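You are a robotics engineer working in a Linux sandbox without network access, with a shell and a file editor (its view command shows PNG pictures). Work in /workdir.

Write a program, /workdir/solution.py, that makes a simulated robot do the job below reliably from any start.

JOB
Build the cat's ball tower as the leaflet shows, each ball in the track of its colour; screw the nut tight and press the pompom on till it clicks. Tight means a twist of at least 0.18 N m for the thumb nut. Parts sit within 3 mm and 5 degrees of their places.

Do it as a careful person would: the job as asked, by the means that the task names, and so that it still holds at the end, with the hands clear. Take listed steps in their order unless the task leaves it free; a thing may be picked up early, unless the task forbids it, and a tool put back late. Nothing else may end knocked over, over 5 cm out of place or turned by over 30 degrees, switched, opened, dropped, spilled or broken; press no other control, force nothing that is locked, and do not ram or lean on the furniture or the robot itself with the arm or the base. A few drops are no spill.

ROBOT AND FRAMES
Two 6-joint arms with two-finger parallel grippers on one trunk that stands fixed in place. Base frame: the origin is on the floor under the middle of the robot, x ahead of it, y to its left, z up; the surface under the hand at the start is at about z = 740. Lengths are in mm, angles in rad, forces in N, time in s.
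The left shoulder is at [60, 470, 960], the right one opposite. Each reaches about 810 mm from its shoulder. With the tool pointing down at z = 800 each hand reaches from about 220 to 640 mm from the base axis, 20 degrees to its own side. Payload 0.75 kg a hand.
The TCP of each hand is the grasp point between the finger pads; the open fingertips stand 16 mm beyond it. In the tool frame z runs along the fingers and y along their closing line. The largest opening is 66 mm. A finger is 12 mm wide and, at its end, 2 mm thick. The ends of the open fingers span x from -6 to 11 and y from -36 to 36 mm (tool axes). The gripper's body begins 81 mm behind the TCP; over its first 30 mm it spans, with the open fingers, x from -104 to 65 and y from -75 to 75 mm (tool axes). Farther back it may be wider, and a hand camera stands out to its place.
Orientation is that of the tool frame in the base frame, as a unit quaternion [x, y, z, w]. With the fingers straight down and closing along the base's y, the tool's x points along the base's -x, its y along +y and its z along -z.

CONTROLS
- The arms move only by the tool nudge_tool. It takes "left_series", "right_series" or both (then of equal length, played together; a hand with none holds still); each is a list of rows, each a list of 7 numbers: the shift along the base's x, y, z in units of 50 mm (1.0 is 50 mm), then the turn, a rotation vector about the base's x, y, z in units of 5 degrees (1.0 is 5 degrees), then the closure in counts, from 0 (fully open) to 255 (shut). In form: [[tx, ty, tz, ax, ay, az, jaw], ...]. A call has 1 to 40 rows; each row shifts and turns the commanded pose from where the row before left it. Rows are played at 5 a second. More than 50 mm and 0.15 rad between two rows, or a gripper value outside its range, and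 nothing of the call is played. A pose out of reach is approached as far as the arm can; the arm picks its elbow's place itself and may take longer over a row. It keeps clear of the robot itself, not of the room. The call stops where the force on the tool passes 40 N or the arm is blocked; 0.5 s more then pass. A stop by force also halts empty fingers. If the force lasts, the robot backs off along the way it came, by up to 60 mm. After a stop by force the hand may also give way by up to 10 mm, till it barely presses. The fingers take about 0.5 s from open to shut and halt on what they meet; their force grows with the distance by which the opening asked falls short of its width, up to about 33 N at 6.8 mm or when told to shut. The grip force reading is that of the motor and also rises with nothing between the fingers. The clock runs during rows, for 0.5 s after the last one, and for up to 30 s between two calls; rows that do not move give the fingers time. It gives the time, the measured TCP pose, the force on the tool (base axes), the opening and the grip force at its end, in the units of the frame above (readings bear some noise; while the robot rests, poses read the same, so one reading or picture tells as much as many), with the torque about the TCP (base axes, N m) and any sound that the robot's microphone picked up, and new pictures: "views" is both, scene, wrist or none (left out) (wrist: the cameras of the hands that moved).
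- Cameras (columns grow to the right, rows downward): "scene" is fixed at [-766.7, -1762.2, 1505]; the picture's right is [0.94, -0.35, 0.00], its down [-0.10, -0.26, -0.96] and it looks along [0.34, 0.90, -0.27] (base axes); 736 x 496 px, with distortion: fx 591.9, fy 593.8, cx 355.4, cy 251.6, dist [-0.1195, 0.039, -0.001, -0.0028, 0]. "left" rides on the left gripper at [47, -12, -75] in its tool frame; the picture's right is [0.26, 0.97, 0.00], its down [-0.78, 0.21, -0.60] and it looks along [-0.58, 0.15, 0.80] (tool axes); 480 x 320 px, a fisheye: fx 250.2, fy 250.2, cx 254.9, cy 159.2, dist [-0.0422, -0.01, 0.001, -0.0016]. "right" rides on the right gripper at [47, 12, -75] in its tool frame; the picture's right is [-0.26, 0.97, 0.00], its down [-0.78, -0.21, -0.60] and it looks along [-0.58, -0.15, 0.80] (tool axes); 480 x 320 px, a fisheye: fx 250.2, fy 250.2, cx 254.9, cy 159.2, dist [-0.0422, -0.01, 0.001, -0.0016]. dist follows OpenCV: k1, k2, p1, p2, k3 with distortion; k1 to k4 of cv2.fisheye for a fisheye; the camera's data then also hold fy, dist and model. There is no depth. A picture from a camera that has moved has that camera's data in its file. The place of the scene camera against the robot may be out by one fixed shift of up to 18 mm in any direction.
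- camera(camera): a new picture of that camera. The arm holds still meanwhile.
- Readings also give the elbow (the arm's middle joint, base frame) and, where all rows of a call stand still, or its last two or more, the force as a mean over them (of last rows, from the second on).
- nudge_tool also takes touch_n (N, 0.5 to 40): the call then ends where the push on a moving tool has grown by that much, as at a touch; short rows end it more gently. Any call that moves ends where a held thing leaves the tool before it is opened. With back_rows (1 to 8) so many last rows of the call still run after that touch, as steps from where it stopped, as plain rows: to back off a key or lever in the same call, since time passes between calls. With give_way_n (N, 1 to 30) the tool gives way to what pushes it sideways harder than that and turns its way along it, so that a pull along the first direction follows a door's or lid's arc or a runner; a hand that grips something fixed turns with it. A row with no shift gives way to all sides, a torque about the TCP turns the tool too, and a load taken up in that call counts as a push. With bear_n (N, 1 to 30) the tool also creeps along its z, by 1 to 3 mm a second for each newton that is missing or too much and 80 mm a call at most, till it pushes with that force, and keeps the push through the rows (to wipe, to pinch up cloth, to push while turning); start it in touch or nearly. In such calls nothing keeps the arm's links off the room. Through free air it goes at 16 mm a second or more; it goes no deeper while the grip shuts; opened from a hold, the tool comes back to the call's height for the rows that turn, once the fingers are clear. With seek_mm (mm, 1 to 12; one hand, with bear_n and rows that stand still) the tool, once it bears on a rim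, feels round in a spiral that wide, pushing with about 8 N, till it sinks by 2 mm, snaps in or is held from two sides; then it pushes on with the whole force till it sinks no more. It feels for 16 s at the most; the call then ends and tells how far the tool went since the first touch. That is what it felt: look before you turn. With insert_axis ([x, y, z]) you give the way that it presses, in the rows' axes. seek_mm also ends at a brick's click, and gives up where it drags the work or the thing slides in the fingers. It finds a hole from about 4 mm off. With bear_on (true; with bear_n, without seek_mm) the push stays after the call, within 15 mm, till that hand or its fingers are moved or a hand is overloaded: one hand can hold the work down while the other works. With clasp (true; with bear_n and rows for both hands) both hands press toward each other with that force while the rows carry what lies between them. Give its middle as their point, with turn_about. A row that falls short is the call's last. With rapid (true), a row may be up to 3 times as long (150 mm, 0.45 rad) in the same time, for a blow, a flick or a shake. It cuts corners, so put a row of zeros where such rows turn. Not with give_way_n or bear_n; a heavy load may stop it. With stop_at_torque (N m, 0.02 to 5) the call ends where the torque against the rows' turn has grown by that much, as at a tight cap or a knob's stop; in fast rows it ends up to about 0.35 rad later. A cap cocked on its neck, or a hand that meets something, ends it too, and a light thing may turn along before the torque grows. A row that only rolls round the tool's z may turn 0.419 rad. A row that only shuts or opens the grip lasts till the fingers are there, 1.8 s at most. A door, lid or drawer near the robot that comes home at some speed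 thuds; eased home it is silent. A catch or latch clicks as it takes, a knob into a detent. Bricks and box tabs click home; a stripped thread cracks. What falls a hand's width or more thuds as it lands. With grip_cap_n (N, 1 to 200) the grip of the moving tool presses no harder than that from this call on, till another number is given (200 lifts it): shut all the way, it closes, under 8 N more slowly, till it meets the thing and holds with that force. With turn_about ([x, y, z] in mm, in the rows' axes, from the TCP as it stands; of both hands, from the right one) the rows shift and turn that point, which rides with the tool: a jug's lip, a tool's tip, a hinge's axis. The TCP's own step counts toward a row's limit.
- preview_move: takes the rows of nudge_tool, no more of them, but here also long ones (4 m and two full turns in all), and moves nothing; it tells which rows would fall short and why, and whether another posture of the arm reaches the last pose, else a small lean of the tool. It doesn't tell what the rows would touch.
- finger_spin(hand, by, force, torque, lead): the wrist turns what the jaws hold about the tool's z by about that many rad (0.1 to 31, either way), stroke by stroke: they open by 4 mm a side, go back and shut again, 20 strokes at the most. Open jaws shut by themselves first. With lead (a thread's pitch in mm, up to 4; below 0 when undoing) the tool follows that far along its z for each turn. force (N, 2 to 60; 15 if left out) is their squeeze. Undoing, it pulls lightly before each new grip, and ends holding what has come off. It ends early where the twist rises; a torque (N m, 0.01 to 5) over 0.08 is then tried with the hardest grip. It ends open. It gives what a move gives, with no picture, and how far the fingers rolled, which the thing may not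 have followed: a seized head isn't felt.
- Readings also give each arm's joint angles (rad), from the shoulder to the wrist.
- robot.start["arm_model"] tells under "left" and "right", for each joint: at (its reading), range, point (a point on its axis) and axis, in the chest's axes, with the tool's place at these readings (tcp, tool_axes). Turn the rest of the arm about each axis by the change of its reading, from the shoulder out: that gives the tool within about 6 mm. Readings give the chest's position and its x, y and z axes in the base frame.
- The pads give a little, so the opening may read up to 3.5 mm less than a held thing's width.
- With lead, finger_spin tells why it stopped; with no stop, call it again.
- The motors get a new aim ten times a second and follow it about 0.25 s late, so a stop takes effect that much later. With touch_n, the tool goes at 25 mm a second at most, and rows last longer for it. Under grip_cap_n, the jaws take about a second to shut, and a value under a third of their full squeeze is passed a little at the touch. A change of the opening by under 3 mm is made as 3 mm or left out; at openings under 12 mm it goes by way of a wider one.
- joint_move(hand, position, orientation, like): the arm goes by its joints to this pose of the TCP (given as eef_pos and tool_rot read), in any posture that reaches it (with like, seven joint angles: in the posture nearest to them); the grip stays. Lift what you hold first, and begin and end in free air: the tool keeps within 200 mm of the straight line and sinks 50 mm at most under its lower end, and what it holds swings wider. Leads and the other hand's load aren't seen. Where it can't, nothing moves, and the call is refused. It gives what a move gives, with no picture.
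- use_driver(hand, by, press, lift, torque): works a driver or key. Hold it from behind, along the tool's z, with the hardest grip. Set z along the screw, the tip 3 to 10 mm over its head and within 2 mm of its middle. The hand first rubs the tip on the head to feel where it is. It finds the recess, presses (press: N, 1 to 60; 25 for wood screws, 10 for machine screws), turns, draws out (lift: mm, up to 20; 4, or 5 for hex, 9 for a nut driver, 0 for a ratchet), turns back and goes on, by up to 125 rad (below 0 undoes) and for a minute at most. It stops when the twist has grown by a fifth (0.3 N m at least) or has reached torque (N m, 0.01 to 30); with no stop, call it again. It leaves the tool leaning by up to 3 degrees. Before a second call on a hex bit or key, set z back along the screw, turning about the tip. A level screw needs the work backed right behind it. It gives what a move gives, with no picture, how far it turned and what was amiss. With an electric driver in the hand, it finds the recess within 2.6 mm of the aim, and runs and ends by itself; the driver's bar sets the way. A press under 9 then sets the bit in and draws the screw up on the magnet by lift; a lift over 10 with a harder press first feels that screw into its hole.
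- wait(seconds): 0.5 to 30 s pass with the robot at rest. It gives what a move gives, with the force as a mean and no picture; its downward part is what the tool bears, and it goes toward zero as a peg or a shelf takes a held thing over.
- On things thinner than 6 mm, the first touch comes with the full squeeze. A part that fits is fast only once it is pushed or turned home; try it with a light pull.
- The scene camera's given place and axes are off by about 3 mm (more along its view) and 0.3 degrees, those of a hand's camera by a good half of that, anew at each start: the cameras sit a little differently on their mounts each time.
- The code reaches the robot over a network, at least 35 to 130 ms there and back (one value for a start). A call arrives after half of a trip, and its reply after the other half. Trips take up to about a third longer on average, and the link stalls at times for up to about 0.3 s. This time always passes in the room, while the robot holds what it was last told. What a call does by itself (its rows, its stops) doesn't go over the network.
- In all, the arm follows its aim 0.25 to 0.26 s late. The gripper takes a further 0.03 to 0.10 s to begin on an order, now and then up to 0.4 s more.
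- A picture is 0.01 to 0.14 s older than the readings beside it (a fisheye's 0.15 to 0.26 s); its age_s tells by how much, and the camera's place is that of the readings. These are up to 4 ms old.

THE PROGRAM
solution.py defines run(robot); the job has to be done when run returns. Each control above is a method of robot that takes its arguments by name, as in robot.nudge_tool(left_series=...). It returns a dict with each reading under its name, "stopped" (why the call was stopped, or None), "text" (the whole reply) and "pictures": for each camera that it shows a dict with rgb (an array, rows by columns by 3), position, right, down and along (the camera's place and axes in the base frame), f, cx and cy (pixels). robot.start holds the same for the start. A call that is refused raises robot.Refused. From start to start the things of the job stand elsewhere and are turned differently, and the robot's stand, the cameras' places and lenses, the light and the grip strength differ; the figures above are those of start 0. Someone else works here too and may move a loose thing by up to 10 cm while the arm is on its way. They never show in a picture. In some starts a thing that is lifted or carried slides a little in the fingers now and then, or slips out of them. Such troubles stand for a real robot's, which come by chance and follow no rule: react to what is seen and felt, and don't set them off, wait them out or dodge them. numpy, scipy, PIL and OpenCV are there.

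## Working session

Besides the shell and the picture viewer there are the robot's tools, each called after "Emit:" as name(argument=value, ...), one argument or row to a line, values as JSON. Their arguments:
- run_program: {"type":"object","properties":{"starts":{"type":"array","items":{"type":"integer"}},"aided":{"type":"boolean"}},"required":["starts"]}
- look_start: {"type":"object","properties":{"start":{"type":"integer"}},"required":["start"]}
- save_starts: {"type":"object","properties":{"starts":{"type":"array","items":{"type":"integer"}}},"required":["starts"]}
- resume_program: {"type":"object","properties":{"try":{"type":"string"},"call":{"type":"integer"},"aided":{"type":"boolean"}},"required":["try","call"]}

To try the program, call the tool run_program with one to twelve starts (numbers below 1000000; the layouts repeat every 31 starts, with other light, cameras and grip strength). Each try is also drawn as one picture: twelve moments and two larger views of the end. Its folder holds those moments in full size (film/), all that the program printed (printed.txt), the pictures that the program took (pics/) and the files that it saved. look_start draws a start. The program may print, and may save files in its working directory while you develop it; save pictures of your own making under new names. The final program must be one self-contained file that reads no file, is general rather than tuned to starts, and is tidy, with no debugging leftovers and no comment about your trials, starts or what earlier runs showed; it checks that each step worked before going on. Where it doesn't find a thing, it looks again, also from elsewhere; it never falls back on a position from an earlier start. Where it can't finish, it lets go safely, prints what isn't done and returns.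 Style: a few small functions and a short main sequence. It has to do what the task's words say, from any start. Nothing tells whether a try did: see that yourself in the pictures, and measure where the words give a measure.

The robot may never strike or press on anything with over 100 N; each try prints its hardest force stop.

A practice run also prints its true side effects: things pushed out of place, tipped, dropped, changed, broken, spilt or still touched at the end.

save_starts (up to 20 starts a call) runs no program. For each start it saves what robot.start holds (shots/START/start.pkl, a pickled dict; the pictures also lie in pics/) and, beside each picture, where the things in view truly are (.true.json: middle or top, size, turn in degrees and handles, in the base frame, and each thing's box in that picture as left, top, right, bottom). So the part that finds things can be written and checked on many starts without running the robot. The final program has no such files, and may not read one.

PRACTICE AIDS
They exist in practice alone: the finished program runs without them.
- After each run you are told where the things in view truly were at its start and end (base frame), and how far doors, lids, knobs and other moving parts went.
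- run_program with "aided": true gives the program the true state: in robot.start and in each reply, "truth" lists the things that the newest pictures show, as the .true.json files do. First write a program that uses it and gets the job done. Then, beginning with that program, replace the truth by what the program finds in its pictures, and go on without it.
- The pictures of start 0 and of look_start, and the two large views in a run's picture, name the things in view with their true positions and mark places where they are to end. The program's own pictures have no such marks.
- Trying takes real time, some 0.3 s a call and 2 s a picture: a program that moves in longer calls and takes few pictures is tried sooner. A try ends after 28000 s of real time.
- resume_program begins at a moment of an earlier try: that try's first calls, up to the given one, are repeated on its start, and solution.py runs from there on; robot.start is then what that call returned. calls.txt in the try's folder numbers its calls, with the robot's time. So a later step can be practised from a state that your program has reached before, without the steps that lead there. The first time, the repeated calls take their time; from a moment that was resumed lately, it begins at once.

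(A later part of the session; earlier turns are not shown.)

```bash
cd /workdir; cat src/a_head.py src/b_arm.py
```

```text
"""Builds the cat's ball tower as the leaflet shows.

The hands calibrate themselves on the parts lying on the table. Each part is then
found with a hand camera, gripped with the hand leaning clear of the post, and
carried all the way down to its seat. Lengths are in mm, directions in degrees.
"""
from collections import namedtuple
from functools import cached_property
from itertools import product

import cv2
import numpy as np
from scipy.ndimage import distance_transform_edt, gaussian_filter1d, maximum_filter, minimum_filter1d
from scipy.optimize import least_squares
from scipy.spatial import cKDTree
from scipy.spatial.transform import Rotation

UP = np.array([0.0, 0.0, 1.0])
TABLE = 740.0
POST_TOP = TABLE + 221.0
SHOULDER = TABLE + 186.0  # where the post narrows
THREAD = TABLE + 200.0  # where the nut's foot meets the thread
PITCH = 1.25
TRAVEL = POST_TOP + 24.0
PLATFORM = 182.0  # the robot's own platform ends short of this x
FULL_OPENING = 66.0


class Failed(Exception):
    """A step did not work."""


# ---------------------------------------------------------------- geometry

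def about_z(angle):
    c, s = np.cos(angle), np.sin(angle)
    return np.array([[c, -s, 0], [s, c, 0], [0, 0, 1]])


def about_y(angle):
    c, s = np.cos(angle), np.sin(angle)
    return np.array([[c, 0, s], [0, 1, 0], [-s, 0, c]])


def lean(azimuth, tilt):
    """Tool axes with the fingers `tilt` off the vertical toward `azimuth`, the camera on top."""
    return about_z(np.radians(azimuth + 180)) @ about_y(np.radians(180 + tilt))


def level(azimuth):
    return about_z(np.radians(azimuth))[:, 0]


def bearing(vector):
    return np.degrees(np.arctan2(vector[1], vector[0]))


def wrapped(degrees):
    return (degrees + 180) % 360 - 180


def unit(vectors):
    return vectors / (np.linalg.norm(vectors, axis=-1, keepdims=True) + 1e-12)


def at_height(point, z):
    return np.array([point[0], point[1], z], float)


def apart(a, b):
    """Distance on the table."""
    return float(np.hypot(a[0] - b[0], a[1] - b[1]))


def turn_between(start, end):
    return Rotation.from_matrix(end @ start.T).as_rotvec()




# ---------------------------------------------------------------- arms

GRIP = np.array([-1.5, 0.0, 9.0])
# Joint offsets, the shoulder's shift, and the hand camera's shift and turn on its mount.
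LIKELY_ERRORS = np.repeat([0.012, 0.045, 4.0, 3.0, 0.003], 3)


class Arm:
    """One arm: its kinematics, their calibration, and moves that make up for joint friction.

    Moves steer `held`, a point in tool axes: the middle of the grip, or the foot of a gripped part.
    """

    LOW = np.array([-2.9, -1.6, 0.45, -2.9, 0.27, -2.97])
    HIGH = np.array([2.9, 1.21, 2.9, 2.9, 2.06, 2.97])
    SLACK = np.array([0.06, 0.0, 0.1, 0.06, 0.06, 0.06])  # how far an aim may lie beyond these
    LEVER = np.array([600.0, 600.0, 450.0, 150.0, 200.0, 60.0])
    STIFFNESS = 1000 * np.array([80.0, 190.0, 300.0, 70.0, 100.0, 10.5])  # N mm per rad

    def __init__(self, robot, side):
        self.robot, self.side = robot, side
        self.sign = 1 if side == "right" else -1
        model = robot.start["arm_model"][side]
        shoulder, elbow, wrist = (np.array(model["point"][i]) for i in (1, 3, 5))
        self.shoulder = shoulder + robot.start["chest position"]
        self.home = self.shoulder + [270, 0, 80]
        self.links = [np.linalg.norm(v) for v in (elbow - shoulder, wrist - elbow, model["tcp"] - wrist)]
        self.crook = np.arccos(unit(elbow - shoulder) @ unit(wrist - elbow)) - model["at"][3]
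        self.errors = np.zeros(len(LIKELY_ERRORS))
        self.lag_up = np.array([-3, 4, 0, -6, -4, -6]) / 1000
        self.lag_down = np.array([3, 26, 16, 4, 5, 6]) / 1000
        self.opening_asked, self.held, self.load, self.sounds = FULL_OPENING, GRIP, None, []
        self.read(robot.start)
        tcp, axes = self.forward(self.q)
        picture = robot.start["pictures"][side]
        camera = Rotation.from_matrix(np.column_stack([picture["right"], picture["down"], picture["along"]]))
        self.mount = axes.T @ (picture["position"] - tcp), axes.T @ camera.as_matrix()
        self.aim = self.q.copy()

    def forward(self, q):
        swing = about_z(self.sign * q[0])
        forearm = swing @ about_y(q[1] + q[2])
        axes = forearm @ about_z(self.sign * q[3]) @ about_y(q[4]) @ about_z(self.sign * q[5])
        upper = swing @ about_y(q[1] - self.crook)
        return self.shoulder + np.column_stack([upper[:, 2], forearm[:, 2], axes[:, 2]]) @ self.links, axes

    def inverse(self, tcp, axes):
        upper, fore, hand = self.links
        wrist = tcp - hand * axes[:, 2] - self.shoulder
        bend = np.arccos(np.clip((wrist @ wrist - upper ** 2 - fore ** 2) / (2 * upper * fore), -1, 1))
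        swing = np.arctan2(wrist[1], wrist[0])
        lift = (np.arctan2(np.hypot(*wrist[:2]), wrist[2])
                - np.arctan2(fore * np.sin(bend), upper + fore * np.cos(bend)))
        m = (about_z(swing) @ about_y(lift + bend)).T @ axes
        return np.array([self.sign * swing, lift + self.crook, bend - self.crook,
                         self.sign * np.arctan2(m[1, 2], m[0, 2]), np.arccos(np.clip(m[2, 2], -1, 1)),
                         self.sign * np.arctan2(m[2, 1], -m[2, 0])])

    def tool(self, q=None):
        """Where the TCP truly is at these joint readings, and the tool's axes."""
        tcp, axes = self.forward((self.q if q is None else q) + self.errors[:6])
        return tcp + self.errors[6:9], axes

    def pose(self, q=None):
        tcp, axes = self.tool(q)
        return tcp + axes @ self.held, axes

    def joints(self, point, axes):
        """The joint readings that truly give this pose."""
        return self.inverse(point - axes @ self.held - self.errors[6:9], axes) - self.errors[:6]

    def allows(self, q):
        return bool(np.all(q > self.LOW) and np.all(q < self.HIGH))

    def can_aim(self, q):
        return bool(np.all(q > self.LOW - self.SLACK) and np.all(q < self.HIGH + self.SLACK + 0.01))

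    def reaches(self, point, axes):
        return self.allows(self.joints(point, axes))

    def nearest(self, point, axes):
        """The joint readings for a pose, drawn in toward the shoulder if it is too far out."""
        for _ in range(150):
            q = self.joints(point, axes)
            if q[2] > self.LOW[2] - 0.03 and q[1] < self.HIGH[1] + 0.005:
                break
            point = point - 2 * level(self.outward(point))
        return q

    def outward(self, point):
        return bearing(point - self.shoulder)

    def facing(self, point, offset, tilt):
        """Tool axes for a point, turned by `offset` from the arm's own direction."""
        return lean(self.outward(point) + offset, tilt)

    def read(self, reply):
        self.reply = reply
        self.q = self.inverse(np.array(reply[self.side + "_eef_pos"]),
                              Rotation.from_quat(reply[self.side + "_tool_rot"]).as_matrix())
        self.opening = reply[self.side + "_opening"]
        self.force, self.torque = np.array(reply[self.side + "_contact_force"]), np.array(reply[self.side + "_torque"])
        if reply.get("heard"):
            self.sounds.append(str(reply["heard"]))

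    def lose_aim(self):
        self.aim = self.q - (self.lag_up + self.lag_down) / 2

    def anchor(self):
        """Sets the commanded pose to a known value. Only in free air."""
        self.lose_aim()
        self.aim[2] = max(self.aim[2], 0.35)
        tcp, axes = self.forward(self.aim)
        self.read(self.robot.joint_move(hand=self.side, position=tcp.tolist(),
                                        orientation=Rotation.from_matrix(axes).as_quat().tolist(),
                                        like=np.insert(self.aim, 2, 0).tolist()))

    def play(self, aims, rest=2, **options):
        """Commands these joint aims, a row each."""
        jaw = float(np.clip(255 * (1 - self.opening_asked / FULL_OPENING), 0, 255))
        rows, (tcp, axes) = [], self.forward(self.aim)
        for aim in np.clip(np.reshape(aims, (-1, 6)), self.LOW - self.SLACK, self.HIGH + self.SLACK):
            next_tcp, next_axes = self.forward(aim)
            shift, turn = next_tcp - tcp, turn_between(axes, next_axes)
            parts = int(max(np.linalg.norm(shift) / 48, np.linalg.norm(turn) / 0.145)) + 1
            rows += [[*(shift / 50 / parts).tolist(), *(np.degrees(turn) / 5 / parts).tolist(), jaw]] * parts
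            tcp, axes, self.aim = next_tcp, next_axes, aim
        rows += [[0, 0, 0, 0, 0, 0, jaw]] * rest
        for first in range(0, len(rows), 40):
            self.read(self.robot.nudge_tool(**{self.side + "_series": rows[first:first + 40]}, **options))
            if self.reply["stopped"] or "short by" in self.reply["text"]:
                self.lose_aim()
                raise Failed(f"the {self.side} arm was stopped")

    def touching(self):
        """Whether the force is more than friction and a carried load account for."""
        return self.force[2] > 5 or np.linalg.norm(self.force) > 11

    def follow(self, path, free=True, **options):
        """Moves through joint readings, leading each joint by the lag it shows in its direction."""
        lag, passed, heading, aims = self.q - self.aim, self.q, np.zeros(6), []
        for q in path:
            moving = np.abs(q - passed) * self.LEVER > 0.3
            heading = np.where(moving, np.sign(q - passed), heading)
            passed = np.where(moving, q, passed)
            lag = np.where(heading > 0, self.lag_up, np.where(heading < 0, self.lag_down, lag))
            aims.append(passed - lag)
        self.play(aims, **options)
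        if free and not self.touching():
            lag = np.clip(self.q - self.aim, -0.08, 0.08)
            self.lag_up = np.where(heading > 0, lag, np.minimum(self.lag_up, lag))
            self.lag_down = np.where(heading < 0, lag, np.maximum(self.lag_down, lag))

    def line(self, start, end, step):
        """Joint readings along the straight line between two poses."""
        turn = turn_between(start[1], end[1])
        count = int(max(np.linalg.norm(end[0] - start[0]), 300 * np.linalg.norm(turn)) / step) + 1
        return [self.nearest(start[0] + s * (end[0] - start[0]), Rotation.from_rotvec(s * turn).as_matrix() @ start[1])
                for s in np.arange(1, count + 1) / count]

    def route(self, point, axes, height, step=30):
        """Joint readings that lead up to `height`, across, and down to a pose."""
        here = self.pose()
        up = self.line(here, (at_height(here[0], max(height, here[0][2])), here[1]), step)
        over = at_height(point, max(height, point[2])), axes
        end = self.nearest(*over)
        count = int(np.linalg.norm((end - up[-1]) * np.maximum(self.LEVER, 230)) / step) + 1
        across = [self.lifted(q, height) for q in np.linspace(up[-1], end, count + 1)]
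        return up + across + [end] + self.line(over, (point, axes), step)

    def lifted(self, q, height):
        """These joint readings, changed so that neither finger dips below a height."""
        point, axes = self.pose(q)
        return self.nearest(point + max(height - point[2] + abs(axes[2, 1]) * self.opening_asked / 2, 0) * UP, axes)

    def sweep(self, point, axes, step=15):
        """Poses on the straight way to a pose. The hand turns about the vertical, within its roll."""
        start, end = (np.r_[p, (bearing(a[:, 0]) - self.outward(p)) % 360, np.degrees(np.arcsin(a[2, 0]))]
                      for p, a in (self.pose(), (point, axes)))
        count = int(max(apart(start, end), 2 * abs(end[3] - start[3])) / step) + 2
        return [(row[:3], self.facing(row[:3], *row[3:])) for row in np.linspace(start, end, count)]

    def go(self, point, axes=None, step=15, **options):
        """Moves in a straight line."""
        here = self.pose()
        self.follow(self.line(here, (point, here[1] if axes is None else axes), step), **options)

    def travel(self, point, axes, height=TRAVEL):
        self.follow(self.route(point, axes, height))

    def settle(self, point, axes, within, tries=6):
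        """Corrects until the pose is met within so many mm."""
        for _ in range(tries):
            now, now_axes = self.pose()
            off, askew = np.linalg.norm((now - point) * [1, 1, 0.7]), np.linalg.norm(turn_between(now_axes, axes))
            if max(off, 50 * askew) < within:
                return
            self.follow([self.nearest(point, axes)])
            if np.linalg.norm(self.force) > 14:
                raise Failed(f"the {self.side} hand met something")

    def sink(self, point, axes, step=30, within=1.5):
        """Goes down to a point step by step. Tells whether it got there before it met something."""
        for _ in range(int((self.pose()[0][2] - point[2]) / step) + 5):
            z = self.pose()[0][2]
            if z < point[2] + within:
                return True
            self.go(at_height(point, max(z - step, point[2])), axes, step=step / 3)
            log('      sink', self.pose()[0] - at_height(point, max(z - step, point[2])), round(self.pose()[0][2]), self.force)
            if self.force[2] > 5:
                break
        return self.pose()[0][2] < point[2] + within

    def strain(self, force):
        """By how much the joints must be led for the held point to push with this force."""
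        here = self.pose()[0]
        levers = np.array([self.pose(self.q + step)[0] - here for step in 1e-4 * np.eye(6)]) / 1e-4
        return levers @ force / self.STIFFNESS

    def push(self, point, axes, *forces, **options):
        """Aims at a pose, and leans into the held point with these forces in turn."""
        aim = self.nearest(point, axes) - (self.lag_up + self.lag_down) / 2
        self.play([aim + self.strain(force) for force in forces], **options)

    def set_opening(self, opening, **options):
        self.opening_asked = opening
        self.play([], rest=3, **options)

    def look(self):
        self.play([], rest=1, views="wrist")
        return View(self)

    def park(self):
        self.travel(self.home, self.facing(self.home, 180, 0))
```

```bash
cd /workdir; cat src/c_view.py src/d_scene.py
```

```text
# ---------------------------------------------------------------- parts

class Kind:
    """A round part.

    `paint` is a word, or a pallor that it exceeds, or a hue with its range of saturation and its least brightness.
    `edges` are its outlines, each made of (radius, height) circles; a hole's radius is negative.
    It is searched for at the height `face`, and gripped at the height `grip`, where it is `width` wide.
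    """

    def __init__(self, name, paint, radius, height, edges, face, grip=0.0, width=30.0, floor=0.0):
        self.name, self.paint, self.radius, self.height = name, paint, radius, height
        self.edges = [np.array(circles, float) for circles in edges]
        self.face, self.grip, self.width, self.floor = face, grip, width, floor
        self.opening = width + 17

    def tipped(self):
        """The same ring lying on its side, known as a patch of that area."""
        return Kind("tipped " + self.name, self.paint, np.sqrt(self.radius * self.height / 2), self.width, [],
                    self.radius, grip=self.radius, width=self.width)

    def rim(self):
        """The same part known by its outer edge alone, for when its hole is covered."""
        return Kind(self.name, self.paint, self.radius, self.height, self.edges[:1], self.face)


def track(name, hue, radius):
    return Kind(name, (hue, 0.3, 2, 0), radius, 20, [[(radius, 16), (radius, 1)], [(-6.3, 20)]], 12, grip=15, floor=3)


def ball(name, paint, radius=16):
    latitudes = np.radians(np.arange(-70, 71, 5))
    circles = [0, radius] + (radius - 0.2) * np.column_stack([np.cos(latitudes), np.sin(latitudes)])
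    return Kind(name, paint, radius, 2 * radius, [circles], radius, grip=radius, width=2 * radius)


BASE = Kind("base", (217, 0.3, 2, 0), 106, 27, [[(106, 23.8), (106, 5)]], 18, floor=10)
TRACKS = [track("green track", 130, 94), track("yellow track", 50, 82), track("orange track", 20, 70)]
BALLS = [ball(colour + " ball", (hue, 0.14, 0.66, 1.1))
         for colour, hue in (("blue", 210), ("green", 128), ("yellow", 54), ("orange", 31))]
ROOF = Kind("roof", (0, 0.3, 2, 0), 58, 18, [[(57.9, 1.8)], [(-6.3, 18)]], 3, grip=17)
SPACER = Kind("spacer", "white", 17, 22, [[(17.1, 22)], [(-6.3, 20)]], 22, grip=14, width=34)
NUT = Kind("nut", "black", 16, 14, [[(15.7, z) for z in range(0, 15, 2)]], 10, grip=10.5, width=32)
POMPOM, CAP = ball("pompom", (335, 0.14, 2, 0), 11), ball("cap", (275, 0.14, 2, 0), 12)
CAP_LENGTH, TEASER = 22.0, 56.0  # the teaser's length is that from the cap's middle to the pompom's
STAND = Kind("stand", "white", 56, 8, [], 8)
POST = Kind("post", None, 6, POST_TOP - TABLE, [], 0, width=12)
DISCS = [BASE, *TRACKS, ROOF]
TIPPED = {kind: kind.tipped() for kind in (SPACER, NUT)}
LYING = [CAP, *TIPPED.values()]


# ---------------------------------------------------------------- pictures

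FINGER = np.array([(-6, 0, 17), (-6, 3, 17), (3, 0, 17), (3, 3, 17), (26, 3, -38), (26, 22, -38), (30, 24, -50),
                   (22, 4, -66), (-26, 3, -47), (-22, 4, -66), (22, 26, -66)], float)
AROUND = np.array([level(azimuth) for azimuth in range(0, 360, 5)])


def ramp(values, low, high):
    return np.clip((values - low) / (high - low), 0, 1)


def square(middle, reach, cell):
    """A level grid of points."""
    steps = cell * np.arange(-int(reach / cell), int(reach / cell) + 1)
    return middle + np.stack(np.meshgrid(steps, steps, [0], indexing="ij"), -1)[:, :, 0]


class View:
    """A hand camera's picture, with the joint readings at which it was taken."""

    def __init__(self, arm):
        picture = arm.reply["pictures"][arm.side]
        self.arm, self.q = arm, arm.q
        self.swing = 0.0  # turns the camera about the closing line, to see a part that hangs askew as upright
        self.focal = np.array([picture["f"], picture["fy"]])
        self.middle = np.array([picture["cx"], picture["cy"]])
        self.lens = np.r_[picture["dist"][::-1], 1.0]
        rgb = cv2.GaussianBlur(picture["rgb"].astype(np.float32), (0, 0), 0.6)
        self.clear = self.free_of_fingers(rgb.shape[:2], arm.opening)
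        self.grey = self.table_colour(rgb)
        self.rgb = rgb / self.grey
        hue, self.saturation, self.value = cv2.split(cv2.cvtColor(self.rgb, cv2.COLOR_RGB2HSV))
        # A burnt-out pixel takes the hue and tint of the nearest sound one.
        sound = tuple(distance_transform_edt(rgb.max(2) > 249, return_distances=False, return_indices=True))
        self.hue, self.tint = hue[sound], np.maximum(self.saturation[sound], self.saturation)

    def camera(self):
        (tcp, axes), (position, turn), errors = self.arm.tool(self.q), self.arm.mount, self.arm.errors
        swung = axes @ about_y(np.radians(self.swing))
        place = tcp + axes @ GRIP + swung @ (position + errors[9:12] - GRIP)
        return place, swung @ cv2.Rodrigues(errors[12:])[0] @ turn

    def through_lens(self, points):
        radius = np.hypot(points[..., :1], points[..., 1:2]) + 1e-9
        angle = np.minimum(np.arctan2(radius, points[..., 2:]), 1.6)
        return self.middle + self.focal * points[..., :2] / radius * angle * np.polyval(self.lens, angle ** 2)

    def pixels(self, points):
        position, axes = self.camera()
        return self.through_lens((points - position) @ axes)

    def free_of_fingers(self, shape, opening):
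        clear = np.zeros(shape, np.uint8)
        cv2.circle(clear, tuple(self.middle.astype(int).tolist()), int(0.98 * self.focal[0]), 1, -1)
        for side in (1, -1):
            corners = (FINGER + [0, opening / 2, 0]) * [1, side, 1]
            points = np.linspace(corners, np.roll(corners, 1, 0), 4).reshape(-1, 3)
            outline = self.through_lens((points - self.arm.mount[0] - self.arm.errors[9:12]) @ self.arm.mount[1])
            cv2.fillConvexPoly(clear, cv2.convexHull(outline.astype(np.int32)), 0)
        return cv2.erode(clear, np.ones((9, 9), np.uint8))

    def ignore(self, points):
        """Leaves out of the picture whatever these points cover."""
        cv2.fillConvexPoly(self.clear, cv2.convexHull(self.pixels(points).astype(np.int32)), 0)

    def table_colour(self, rgb):
        """The commonest grey under the hand, which sets white balance and brightness."""
        points = square(at_height(self.camera()[0], TABLE), 400, 8)
        colours, seen = self.sample(rgb, points)
        colours = colours[seen & (points[..., 0] > 280)]
        grey = colours[(np.ptp(colours, axis=1) < 0.25 * colours.max(1)) & (colours.max(1) > 60)]
        return np.median(grey, 0) if len(grey) > 20 else np.full(3, 130, np.float32)

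    def sample(self, image, points, slant=58):
        """The image at a grid of points, and which of them are in sight from above."""
        columns, rows = np.moveaxis(self.pixels(points).astype(np.float32), -1, 0)
        steep = unit(self.camera()[0] - points)[..., 2] > np.cos(np.radians(slant))
        seen = cv2.remap(self.clear, columns, rows, cv2.INTER_NEAREST) > 0
        return cv2.remap(image, columns, rows, cv2.INTER_LINEAR), seen & steep

    def likeness(self, paint):
        """From 0 to 1, how much each pixel looks like this paint."""
        if paint == "white":
            return ramp(self.value, 1.05, min(1.35, 245 / self.grey.max() + 0.06)) * ramp(self.saturation, 0.2, 0.12)
        if paint == "black":
            return ramp(self.value, 0.6, 0.42)
        if isinstance(paint, float):
            return ramp(self.rgb.min(2) - paint, 0.1, 0.2)
        hue, least, most, bright = paint
        off = np.abs(wrapped(self.hue - hue))
        return (ramp(off, *((13, 8) if hue < 90 else (24, 14))) * ramp(self.value, bright - 0.12, bright + 0.12)
                * ramp(self.tint, 0.6 * least, 1.4 * least) * ramp(self.saturation, most + 0.06, most - 0.06))

    @cached_property
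    def bare(self):
        """Where the picture shows the table's even grey."""
        grey = (self.saturation < np.minimum(0.25 * (self.value - 0.4), 0.12)) & (self.value < 1.22)
        even = cv2.morphologyEx(self.value, cv2.MORPH_GRADIENT, np.ones((3, 3))) < 0.1
        return cv2.dilate(cv2.erode((grey & even).astype(np.float32), np.ones((5, 5))), np.ones((7, 7)))

    def strength(self, paint):
        """An image that falls evenly across the edge of a part of this paint."""
        if paint in ("white", "black"):
            return self.rgb.mean(2) * (1 if paint == "white" else -1)
        hue = {0: 315, 20: 340}.get(paint[0], paint[0])  # sets red and orange off from the discs under them
        return self.rgb @ np.cos(np.radians(hue - np.array([0, 120, 240]))).astype(np.float32)

    def edge(self, strength, circles, place, reach):
        """Rays through one edge, sought within `reach` of where it would be, their circles, and the count in sight."""
        position, axes = self.camera()
        pixel = np.linalg.norm(place - position) / self.focal[0]
        ways = AROUND[::int(np.clip(24 * pixel / abs(circles[:, 0]).max(), 1, 4))]
        extent = ((ways @ (place - position))[:, None] + circles[:, 0]) / (position[2] - place[2] - circles[:, 1])
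        outer = circles[extent.argmax(1)]
        rims = place + outer[:, :1] * ways + outer[:, 1:] * UP
        reach = min(reach, 0.7 * abs(circles[:, 0]).max()) + 2 * pixel
        steps = np.arange(-reach, reach, pixel / 4)
        values, seen = self.sample(strength, rims[:, None] + steps[:, None] * ways[:, None], 70)
        seen = minimum_filter1d(seen, 17, axis=1)
        if len(circles) == 2:
            # A wall that is seen nearly edge-on blurs into its rim.
            slant = -(unit(rims - position) * ways).sum(1)
            seen &= ((slant < 0.02) | (slant > 0.42))[:, None]
        fall = -4 * gaussian_filter1d(values, 2.5, axis=1, order=1, mode="nearest") * seen
        peak, rows = fall.argmax(1), np.arange(len(ways))
        sharp = (fall[rows, peak] > 0.03) & minimum_filter1d(seen, 7, axis=1, mode="constant")[rows, peak]
        rays = (rims + steps[peak, None] * ways - position) @ axes
        return rays[sharp], np.abs(outer[sharp]), [seen[:, len(steps) // 2].sum()]

    def outline(self, kind, place, reach):
        strength = self.strength(kind.paint)
        return [np.concatenate(x) for x in zip(*(self.edge(strength, circles, place, reach) for circles in kind.edges))]

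    def gaps(self, outline, place):
        """By about how many pixels an outline misses a part standing at this place."""
        position, axes = self.camera()
        rays, circles = outline[0] @ axes.T, outline[1]
        hits = rays * ((place[2] + circles[:, 1] - position[2]) / rays[:, 2])[:, None]
        spokes = (position + hits - place) * [1, 1, 0]
        length, distance = np.linalg.norm(spokes, axis=1), np.linalg.norm(hits, axis=1)
        across = np.sqrt(1 - ((spokes * hits).sum(1) / length / distance) ** 2)
        return (length - circles[:, 0]) * across * self.focal[0] / distance


def ring_mean(values, seen, inner, outer):
    """The mean over a ring round each cell, and the share of the ring that is seen."""
    radius = np.linalg.norm(square(np.zeros(3), outer, 1), axis=2)
    ring = ((radius >= inner) & (radius <= outer)).astype(np.float32)
    total, count = (cv2.filter2D(image.astype(np.float32), -1, ring / ring.sum(), borderType=cv2.BORDER_CONSTANT)
                    for image in (values * seen, seen))
    return total / np.maximum(count, 0.05), count


def spot(views, kind, middle, reach):
    """(score, place) of the patches of a part's colour and size round `middle`, the best first."""
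    radius, height = 14 if kind is CAP else kind.radius, kind.face
    cell = radius / (12 if radius > 30 else 8 if reach < 200 else 5)
    points = square(middle + height * UP, reach + 1.5 * radius, cell)
    values, seen = np.array([view.sample(view.likeness(kind.paint), points) for view in views]).swapaxes(0, 1)
    count = seen.sum(0)
    values, seen, size = (values * seen).sum(0) / np.maximum(count, 1), count > 0, radius / cell
    inside, share = ring_mean(values, seen, 0.5 * size, 0.88 * size)
    score = (inside - ring_mean(values, seen, 1.15 * size, 1.45 * size)[0]) * (share > 0.45)
    if kind is SPACER:
        score *= 1 - ring_mean(values, seen, 0, 0.2 * size)[0]
    peaks = (score > 0.3) & (score == maximum_filter(score, int(2 * size)))
    peaks &= np.linalg.norm(points - middle - height * UP, axis=2) <= reach
    return sorted(zip(score[peaks], points[peaks] - height * UP), key=lambda peak: -peak[0])


def painted(views, kind, place):
    """The points round a place, seen from above, that have a part's paint."""
    points = square(place + kind.face * UP, 2.2 * kind.radius, 0.5)
    values, seen = np.array([view.sample(view.likeness(kind.paint), points) for view in views]).swapaxes(0, 1)
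    return points[(values * seen).sum(0) > 0.5 * np.maximum(seen.sum(0), 1), :2].astype(np.float32)


def silhouette(views, kind, place):
    """The middle of a part that lies on its side, and the share of it that shows."""
    patch = painted(views, kind, place)
    if len(patch) < 200:
        return place, 0.0
    area, x, y = map(cv2.moments(cv2.convexHull(patch)).get, ("m00", "m10", "m01"))
    return np.array([x / area, y / area, place[2]]), min(area / (2 * kind.radius) ** 2, 1)


def fit(views, kind, place, reach=4.0, free_height=False):
    """A part's place from its outline, and the share of the outline in sight that agrees."""
    if kind in LYING:
        return silhouette(views, kind, place)
    axes = np.eye(3)[:3 if free_height else 2]
    for width in (reach, max(reach / 2, 2), 2):
        outlines = [(view, view.outline(kind, place, width)) for view in views]

        def gaps(shift):
            return np.concatenate([view.gaps(outline, place + shift @ axes) for view, outline in outlines])
        if sum(len(outline[0]) for _, outline in outlines) < 12:
            return place, 0.0
        result = least_squares(gaps, np.zeros(len(axes)), loss="cauchy", f_scale=0.35 * width)
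        place = place + result.x @ axes
    return place, np.sum(np.abs(result.fun) < 1.4) / max(sum(outline[2].sum() for _, outline in outlines), 20)


def fit_swing(view, kind, foot, swing):
    """The share of a held part's outline that agrees with a swing near this one, and that swing."""
    def gaps(x):
        view.swing = x[3]
        return np.r_[view.gaps(outline, x[:3]), 0.1 * (x[:3] - foot)]
    x = np.r_[foot, swing]
    for width in (5, 2.5, 2):
        view.swing = x[3]
        outline = view.outline(kind, x[:3], width)
        if len(outline[0]) < 12:
            return 0.0, 0.0
        result = least_squares(gaps, x, loss="cauchy", f_scale=0.35 * width)
        x = result.x
    return np.sum(np.abs(result.fun) < 1.0) / max(outline[2].sum(), 20), x[3]


def calibrate(arms, sightings):
    """Fits the arms' errors so that all sightings (view, kind, place) of each part agree."""
    kinds = list(dict.fromkeys(kind for _, kind, _ in sightings))
    places = {name: np.median([place for _, kind, place in sightings if kind is name], 0) for name in kinds}
    for reach in (None, 5.0, 2.5):
        outlines = [(view, kind, view.outline(kind, places[kind] if reach else place, reach or 2.5))
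                    for view, kind, place in sightings]

        def gaps(x):
            for arm, errors in zip(arms, x[:len(arms) * len(LIKELY_ERRORS)].reshape(len(arms), -1)):
                arm.errors = errors * LIKELY_ERRORS
            for name, xy in zip(kinds, x[len(arms) * len(LIKELY_ERRORS):].reshape(-1, 2)):
                places[name] = at_height(10 * xy, TABLE)
            misses = np.concatenate([view.gaps(outline, places[name]) for view, name, outline in outlines])
            scale = 0.7 if reach else 3.0
            return np.r_[scale * np.sign(misses) * np.sqrt(np.log1p((misses / scale) ** 2)),
                         x[:len(arms) * len(LIKELY_ERRORS)]]
        start = np.concatenate([arm.errors / LIKELY_ERRORS for arm in arms] + [places[name][:2] / 10 for name in kinds])
        gaps(least_squares(gaps, start, max_nfev=25).x)  # leaves the best fit in the arms and the places
    return places


# ---------------------------------------------------------------- the table

# Where each hand looks from: x and y from the base, the hand's offset and its tilt.
LOOKOUTS = {"left": [(-130, 300, 60, 35), (-20, 430, 40, 40), (10, 280, 35, 45), (-130, 120, 45, 35),
                     (-150, -30, 20, 45), (-50, 30, -15, 47), (-130, 120, -45, 35), (10, 280, -35, 45),
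                     (-90, 450, -100, 20)],
            "right": [(-130, -380, 60, 35), (20, -390, 35, 45), (170, -330, 20, 45), (20, -190, 50, 45),
                      (-130, 0, 25, 40), (-30, -30, -25, 45), (-140, -180, -70, 30), (120, -330, -25, 45),
                      (-60, -420, -40, 40)]}


def block(xs, ys, zs):
    steps = [np.linspace(low, high, int((high - low) / 13) + 2) for low, high in (xs, ys, zs)]
    return np.stack(np.meshgrid(*steps), -1).reshape(-1, 3)


BODY = np.vstack([block((-25, 25), (-75, 75), (-94, -81)), block((25, 65), (-30, 30), (-91, -78)),
                  block((-101, -25), (-26, 26), (-109, -96)), block((-111, -90), (-26, 26), (-140, -117))])


def hand_points(opening):
    finger = np.linspace(FINGER[[0, 1, 2, 3, 3, 1]], FINGER[[8, 9, 4, 4, 5, 6]], 8).reshape(-1, 3) + [0, opening / 2, 0]
    return np.vstack([finger, finger * [1, -1, 1], BODY])


def solid(place, radius, height):
    """Points that fill an upright cylinder."""
    rings = np.vstack([r * AROUND[::max(1, int(60 / (r + 5)))] for r in np.arange(radius, 0, -7)])
    return np.vstack([place + rings + z * UP for z in np.arange(height, 0, -8)])


def seen_through(views, points):
    """Behind which of these points the pictures show bare table."""
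    bare, seen = np.array([view.sample(view.bare, points) for view in views]).swapaxes(0, 1)
    return (bare * seen).sum(0) > np.maximum(0.35 * seen.sum(0), 0.5)


class Part:
    def __init__(self, kind, place):
        self.kind, self.place = kind, place


class Scene:
    """What is where: the tower so far, the loose parts, and all else that stands on the table."""

    def __init__(self, robot):
        self.left, self.right = self.arms = Arm(robot, "left"), Arm(robot, "right")
        self.refused = robot.Refused
        self.base, self.stack, self.parts, self.clutter = None, [BASE], [], np.zeros((0, 3))
        self.wanted = [*TRACKS, ROOF, *BALLS, NUT, CAP, POMPOM] + [SPACER] * 4
        self.missed = []  # parts that a closer look did not find where the map had them
        self.nut_top = np.zeros(3)  # where the nut's top faces, once it has been laid on its side
        self.outline, self.nut_turned, self.clicked, self.rounds = None, 0.0, False, 0

    def foot(self, storey):
        """The height at which a part of the tower stands, or the next one will."""
        z = TABLE + sum(kind.height for kind in self.stack[:storey])
        return max(z, THREAD - PITCH * self.nut_turned / 360) if ROOF in self.stack[:storey] else z

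    def top(self):
        return self.foot(len(self.stack))

    def part(self, kind):
        for part in self.parts:
            if part.kind is kind:
                return part
        raise Failed(f"the {kind.name} was not found")

    def add(self, kind):
        self.wanted.remove(kind)
        if kind not in BALLS:
            self.stack.append(kind)

    def channel(self):
        """The radius and the floor height of the channel under the topmost spacer."""
        kind = self.stack[-2]
        return kind.radius - 20.5, self.foot(len(self.stack) - 2) + kind.floor

    def shows_in_place(self, view, kind):
        """Whether a picture shows the next part in its place on the tower."""
        if kind in BALLS:
            # A ball has its track's hue, but is paler.
            radius, floor = self.channel()
            middle = at_height(self.base, floor)
            pallor, seen = view.sample(view.rgb.min(2), middle + radius * AROUND[None])
            found = spot([view], ball(kind.name, float(np.median(pallor[seen]))), middle, 99) if seen.any() else []
            return any(score > 0.62 and abs(apart(place, middle) - radius) < 8 for score, place in found)
        ring = at_height(self.base, self.top() + kind.face) + 0.7 * kind.radius * AROUND
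        values, seen = view.sample(view.likeness(kind.paint), ring[None])
        return (values * seen).sum() > 0.45 * seen.sum()

    def give_way_to(self, arm):
        other = self.left if arm is self.right else self.right
        if apart(other.pose()[0], other.home) > 40:
            other.park()

    def find_base(self):
        for arm, x, y in ((self.right, 350, -130), (self.left, 350, 80), (self.right, 350, -330)):
            point = np.array([x, y, TRAVEL + 30])
            arm.travel(point, arm.facing(point, -25 * arm.sign, 45))
            found = spot([arm.look()], BASE, point * [1, 1, 0] + [150, 0, TABLE], 300)
            arm.park()
            if found and found[0][0] > 0.6:
                self.base = found[0][1]
                return
        raise Failed("the tower's base was not found")

    def look_round(self):
        """Pictures of the whole table, each time from somewhat other places."""
        views, middle = [], self.base + 30 * min(self.rounds, 1) * level(137 * self.rounds)
        self.rounds += 1
        for arm in self.arms:
            arm.opening_asked = FULL_OPENING
            for x, y, offset, tilt in LOOKOUTS[arm.side]:
                point = at_height(middle + [x, y, 0], TRAVEL + 12)
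                arm.travel(point, arm.facing(point, offset, tilt))
                views.append(arm.look())
            arm.park()
        return views

    def survey(self):
        """Finds the base, calibrates the arms on the round parts, and maps the table."""
        for arm in self.arms:
            arm.anchor()
            arm.park()
        self.find_base()
        views, sightings = self.look_round(), []
        for view in views:
            for kind in DISCS:
                for score, place in spot([view], kind, at_height(view.camera()[0], TABLE), 400)[:1]:
                    place, agreed = fit([view], kind, place, 14, free_height=True)
                    if score > 0.6 and agreed > 0.6 and abs(place[2] - TABLE) < 45:
                        sightings.append((view, kind, place))
        if len(sightings) < 10 or not any(kind is BASE for _, kind, _ in sightings):
            raise Failed("too little of the tower's parts was seen")
        self.base = calibrate(self.arms, sightings)[BASE]
        log('cal', len(sightings), *[np.r_[np.degrees(a.errors[:6]), a.errors[6:12]] for a in self.arms])
        self.map_table(views)

    def map_table(self, views):
        """Finds the loose parts. Clutter is whatever else hides the bare table."""
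        for view in views:
            view.ignore(self.tower())
        grid = square(self.base, 640, 8)
        layers = [(grid + z * UP, seen_through(views, grid + z * UP)) for z in range(0, 160, 10)]
        free = cv2.morphologyEx(layers[0][1].astype(np.uint8), cv2.MORPH_OPEN, np.ones((2, 2)))
        patches = cv2.connectedComponents(cv2.dilate(free, np.ones((2, 2))), connectivity=4)[1]
        largest = np.argmax(np.bincount(patches[free > 0]))
        self.outline = cv2.convexHull(grid[(patches == largest) & (free > 0), :2].astype(np.float32))
        found = {kind: self.locate(views, kind, self.base, 700) for kind in dict.fromkeys(self.wanted)}
        pairs = [([cap], [pompom]) for cap, pompom in product(found[CAP], found[POMPOM])
                 if abs(apart(cap, pompom) - TEASER) < 12]
        found[CAP], found[POMPOM] = pairs[0] if pairs else ([], [])
        self.parts = [Part(kind, place) for kind, places in found.items() for place in places[:self.wanted.count(kind)]]
        self.parts += [Part(STAND, place) for _, place in spot(views, STAND, self.base + [-100, -300, 0], 200)[:1]]
        blocked = (free == 0) & (np.apply_along_axis(self.inland, 2, grid) > 20)
        for part in self.parts + [Part(BASE, self.base)]:
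            blocked &= np.linalg.norm(grid - part.place, axis=2) > part.kind.radius + (24 if part.kind is STAND else 12)
        clutter = []
        for points, free in layers:
            blocked &= ~free
            clutter.append(points[blocked] + 5 * UP)
        self.clutter = np.vstack(clutter)
        log('parts', [(p.kind.name, p.place.round()) for p in self.parts], len(self.clutter))

    def enter(self, part):
        """Enters a part in the map, in place of whatever it had been taken for."""
        self.parts = [other for other in self.parts if apart(other.place, part.place) > 20] + [part]
        self.clutter = self.clutter[np.linalg.norm((self.clutter - part.place)[:, :2], axis=1) > 32]

    def inland(self, point):
        """How far a point lies within the table's edge."""
        return cv2.pointPolygonTest(self.outline, (float(point[0]), float(point[1])), True)

    def locate(self, views, kind, middle, reach):
        """Places of the loose parts of this kind that these pictures show, the surest first."""
        found = []
        peaks = [(score, place) for score, place in spot(views, kind, middle, reach)
                 if self.inland(place) > -45 and min(apart(place, arm.shoulder) for arm in self.arms) < 790]
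        for score, place in peaks[:10]:
            fits = [fit(views, kind, place, width, free_height=kind in BALLS and len(views) > 1)
                    for width in ((5, 24) if kind in DISCS else (5,))]
            place, share = max(fits, key=lambda fitted: fitted[1])
            log('    cand', kind.name, round(score, 2), round(share, 2), place.round())
            if share > 0.3 and abs(place[2] - TABLE) < 12 and apart(place, self.base) > BASE.radius:
                doubts = sum(kind is missed.kind and apart(place, missed.place) < 12 for missed in self.missed)
                found.append((score * share / 3 ** doubts, place))
        return [place for _, place in sorted(found, key=lambda item: -item[0])]

    def tower(self):
        """Points that fill the tower as it stands, without its post."""
        return np.vstack([solid(at_height(self.base, self.foot(storey)), kind.radius, kind.height)
                          for storey, kind in enumerate(self.stack)])

    def obstacles(self, without=(), tower=True):
        solids = [solid(part.place, part.kind.radius, part.kind.height) for part in self.parts if part not in without]
        if tower:
            solids += [self.tower(), solid(self.base, POST.radius, POST.height)]
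        return cKDTree(np.vstack([self.clutter, *solids]))

    def free_places(self, radius, obstacles, swept=False):
        """Places on the table with this much room; if `swept`, also all the way from the tower."""
        places = square(self.base, 200 if swept else 450, 6 if swept else 9).reshape(-1, 3)
        places = places[[place[0] > PLATFORM + radius and self.inland(place) > 0.6 * radius + 15 for place in places]]
        ways = np.linspace(places, self.base, 5)[:4] if swept else places[None]
        return places[obstacles.query(ways + 10 * UP)[0].min(0) > radius + 6]


def crowding(obstacles, points, margin=22.0):
    """Grows as these points come within the margin of anything."""
    gaps = obstacles.query(points, distance_upper_bound=margin)[0]
    return float(np.sum((1 - np.minimum(gaps, margin) / margin) ** 3))


Stance = namedtuple("Stance", "cost axes tilt sign")


# The wrist's roll ends near the arm's own direction, so a hand stays on one side of it.
OFFSETS = {1: np.arange(7, 180, 6), -1: -np.arange(7, 180, 6), 0: np.r_[7:180:6, -7:-180:-6]}


def stances(arm, point, tilts, opening, obstacles, rise, offsets=OFFSETS[0], short=0):
    """The ways to lean at a point, `short` of it, and to rise from it; the roomiest first."""
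    found, hand = [], hand_points(opening) - GRIP
    for tilt in tilts:
        for offset in wrapped(np.array(offsets)):
            axes = arm.facing(point, offset, tilt)
            tip = point - short * axes[:, 2]
            # At full stretch it is enough to come within a few mm.
            joints = [arm.joints(tip + z * UP - 3 * level(arm.outward(tip)), axes) for z in np.linspace(0, rise, 4)]
            points = tip + hand @ axes.T
            if abs(offset) > 6 and points[:, 0].min() > PLATFORM and all(map(arm.allows, joints)):
                lowest, highest = np.min(joints, 0), np.max(joints, 0)
                strain = 3 * max(0.8 - lowest[2], 0) + 8 * max(highest[1] - 1.15, 0) + max(0.45 - lowest[4], 0)
                cost = crowding(obstacles, points) + abs(abs(offset) - 25) / 200 + abs(tilt - tilts[0]) / 50 + strain
                found.append(Stance(cost, axes, tilt, int(np.sign(offset))))
    return sorted(found, key=lambda stance: stance.cost)
```

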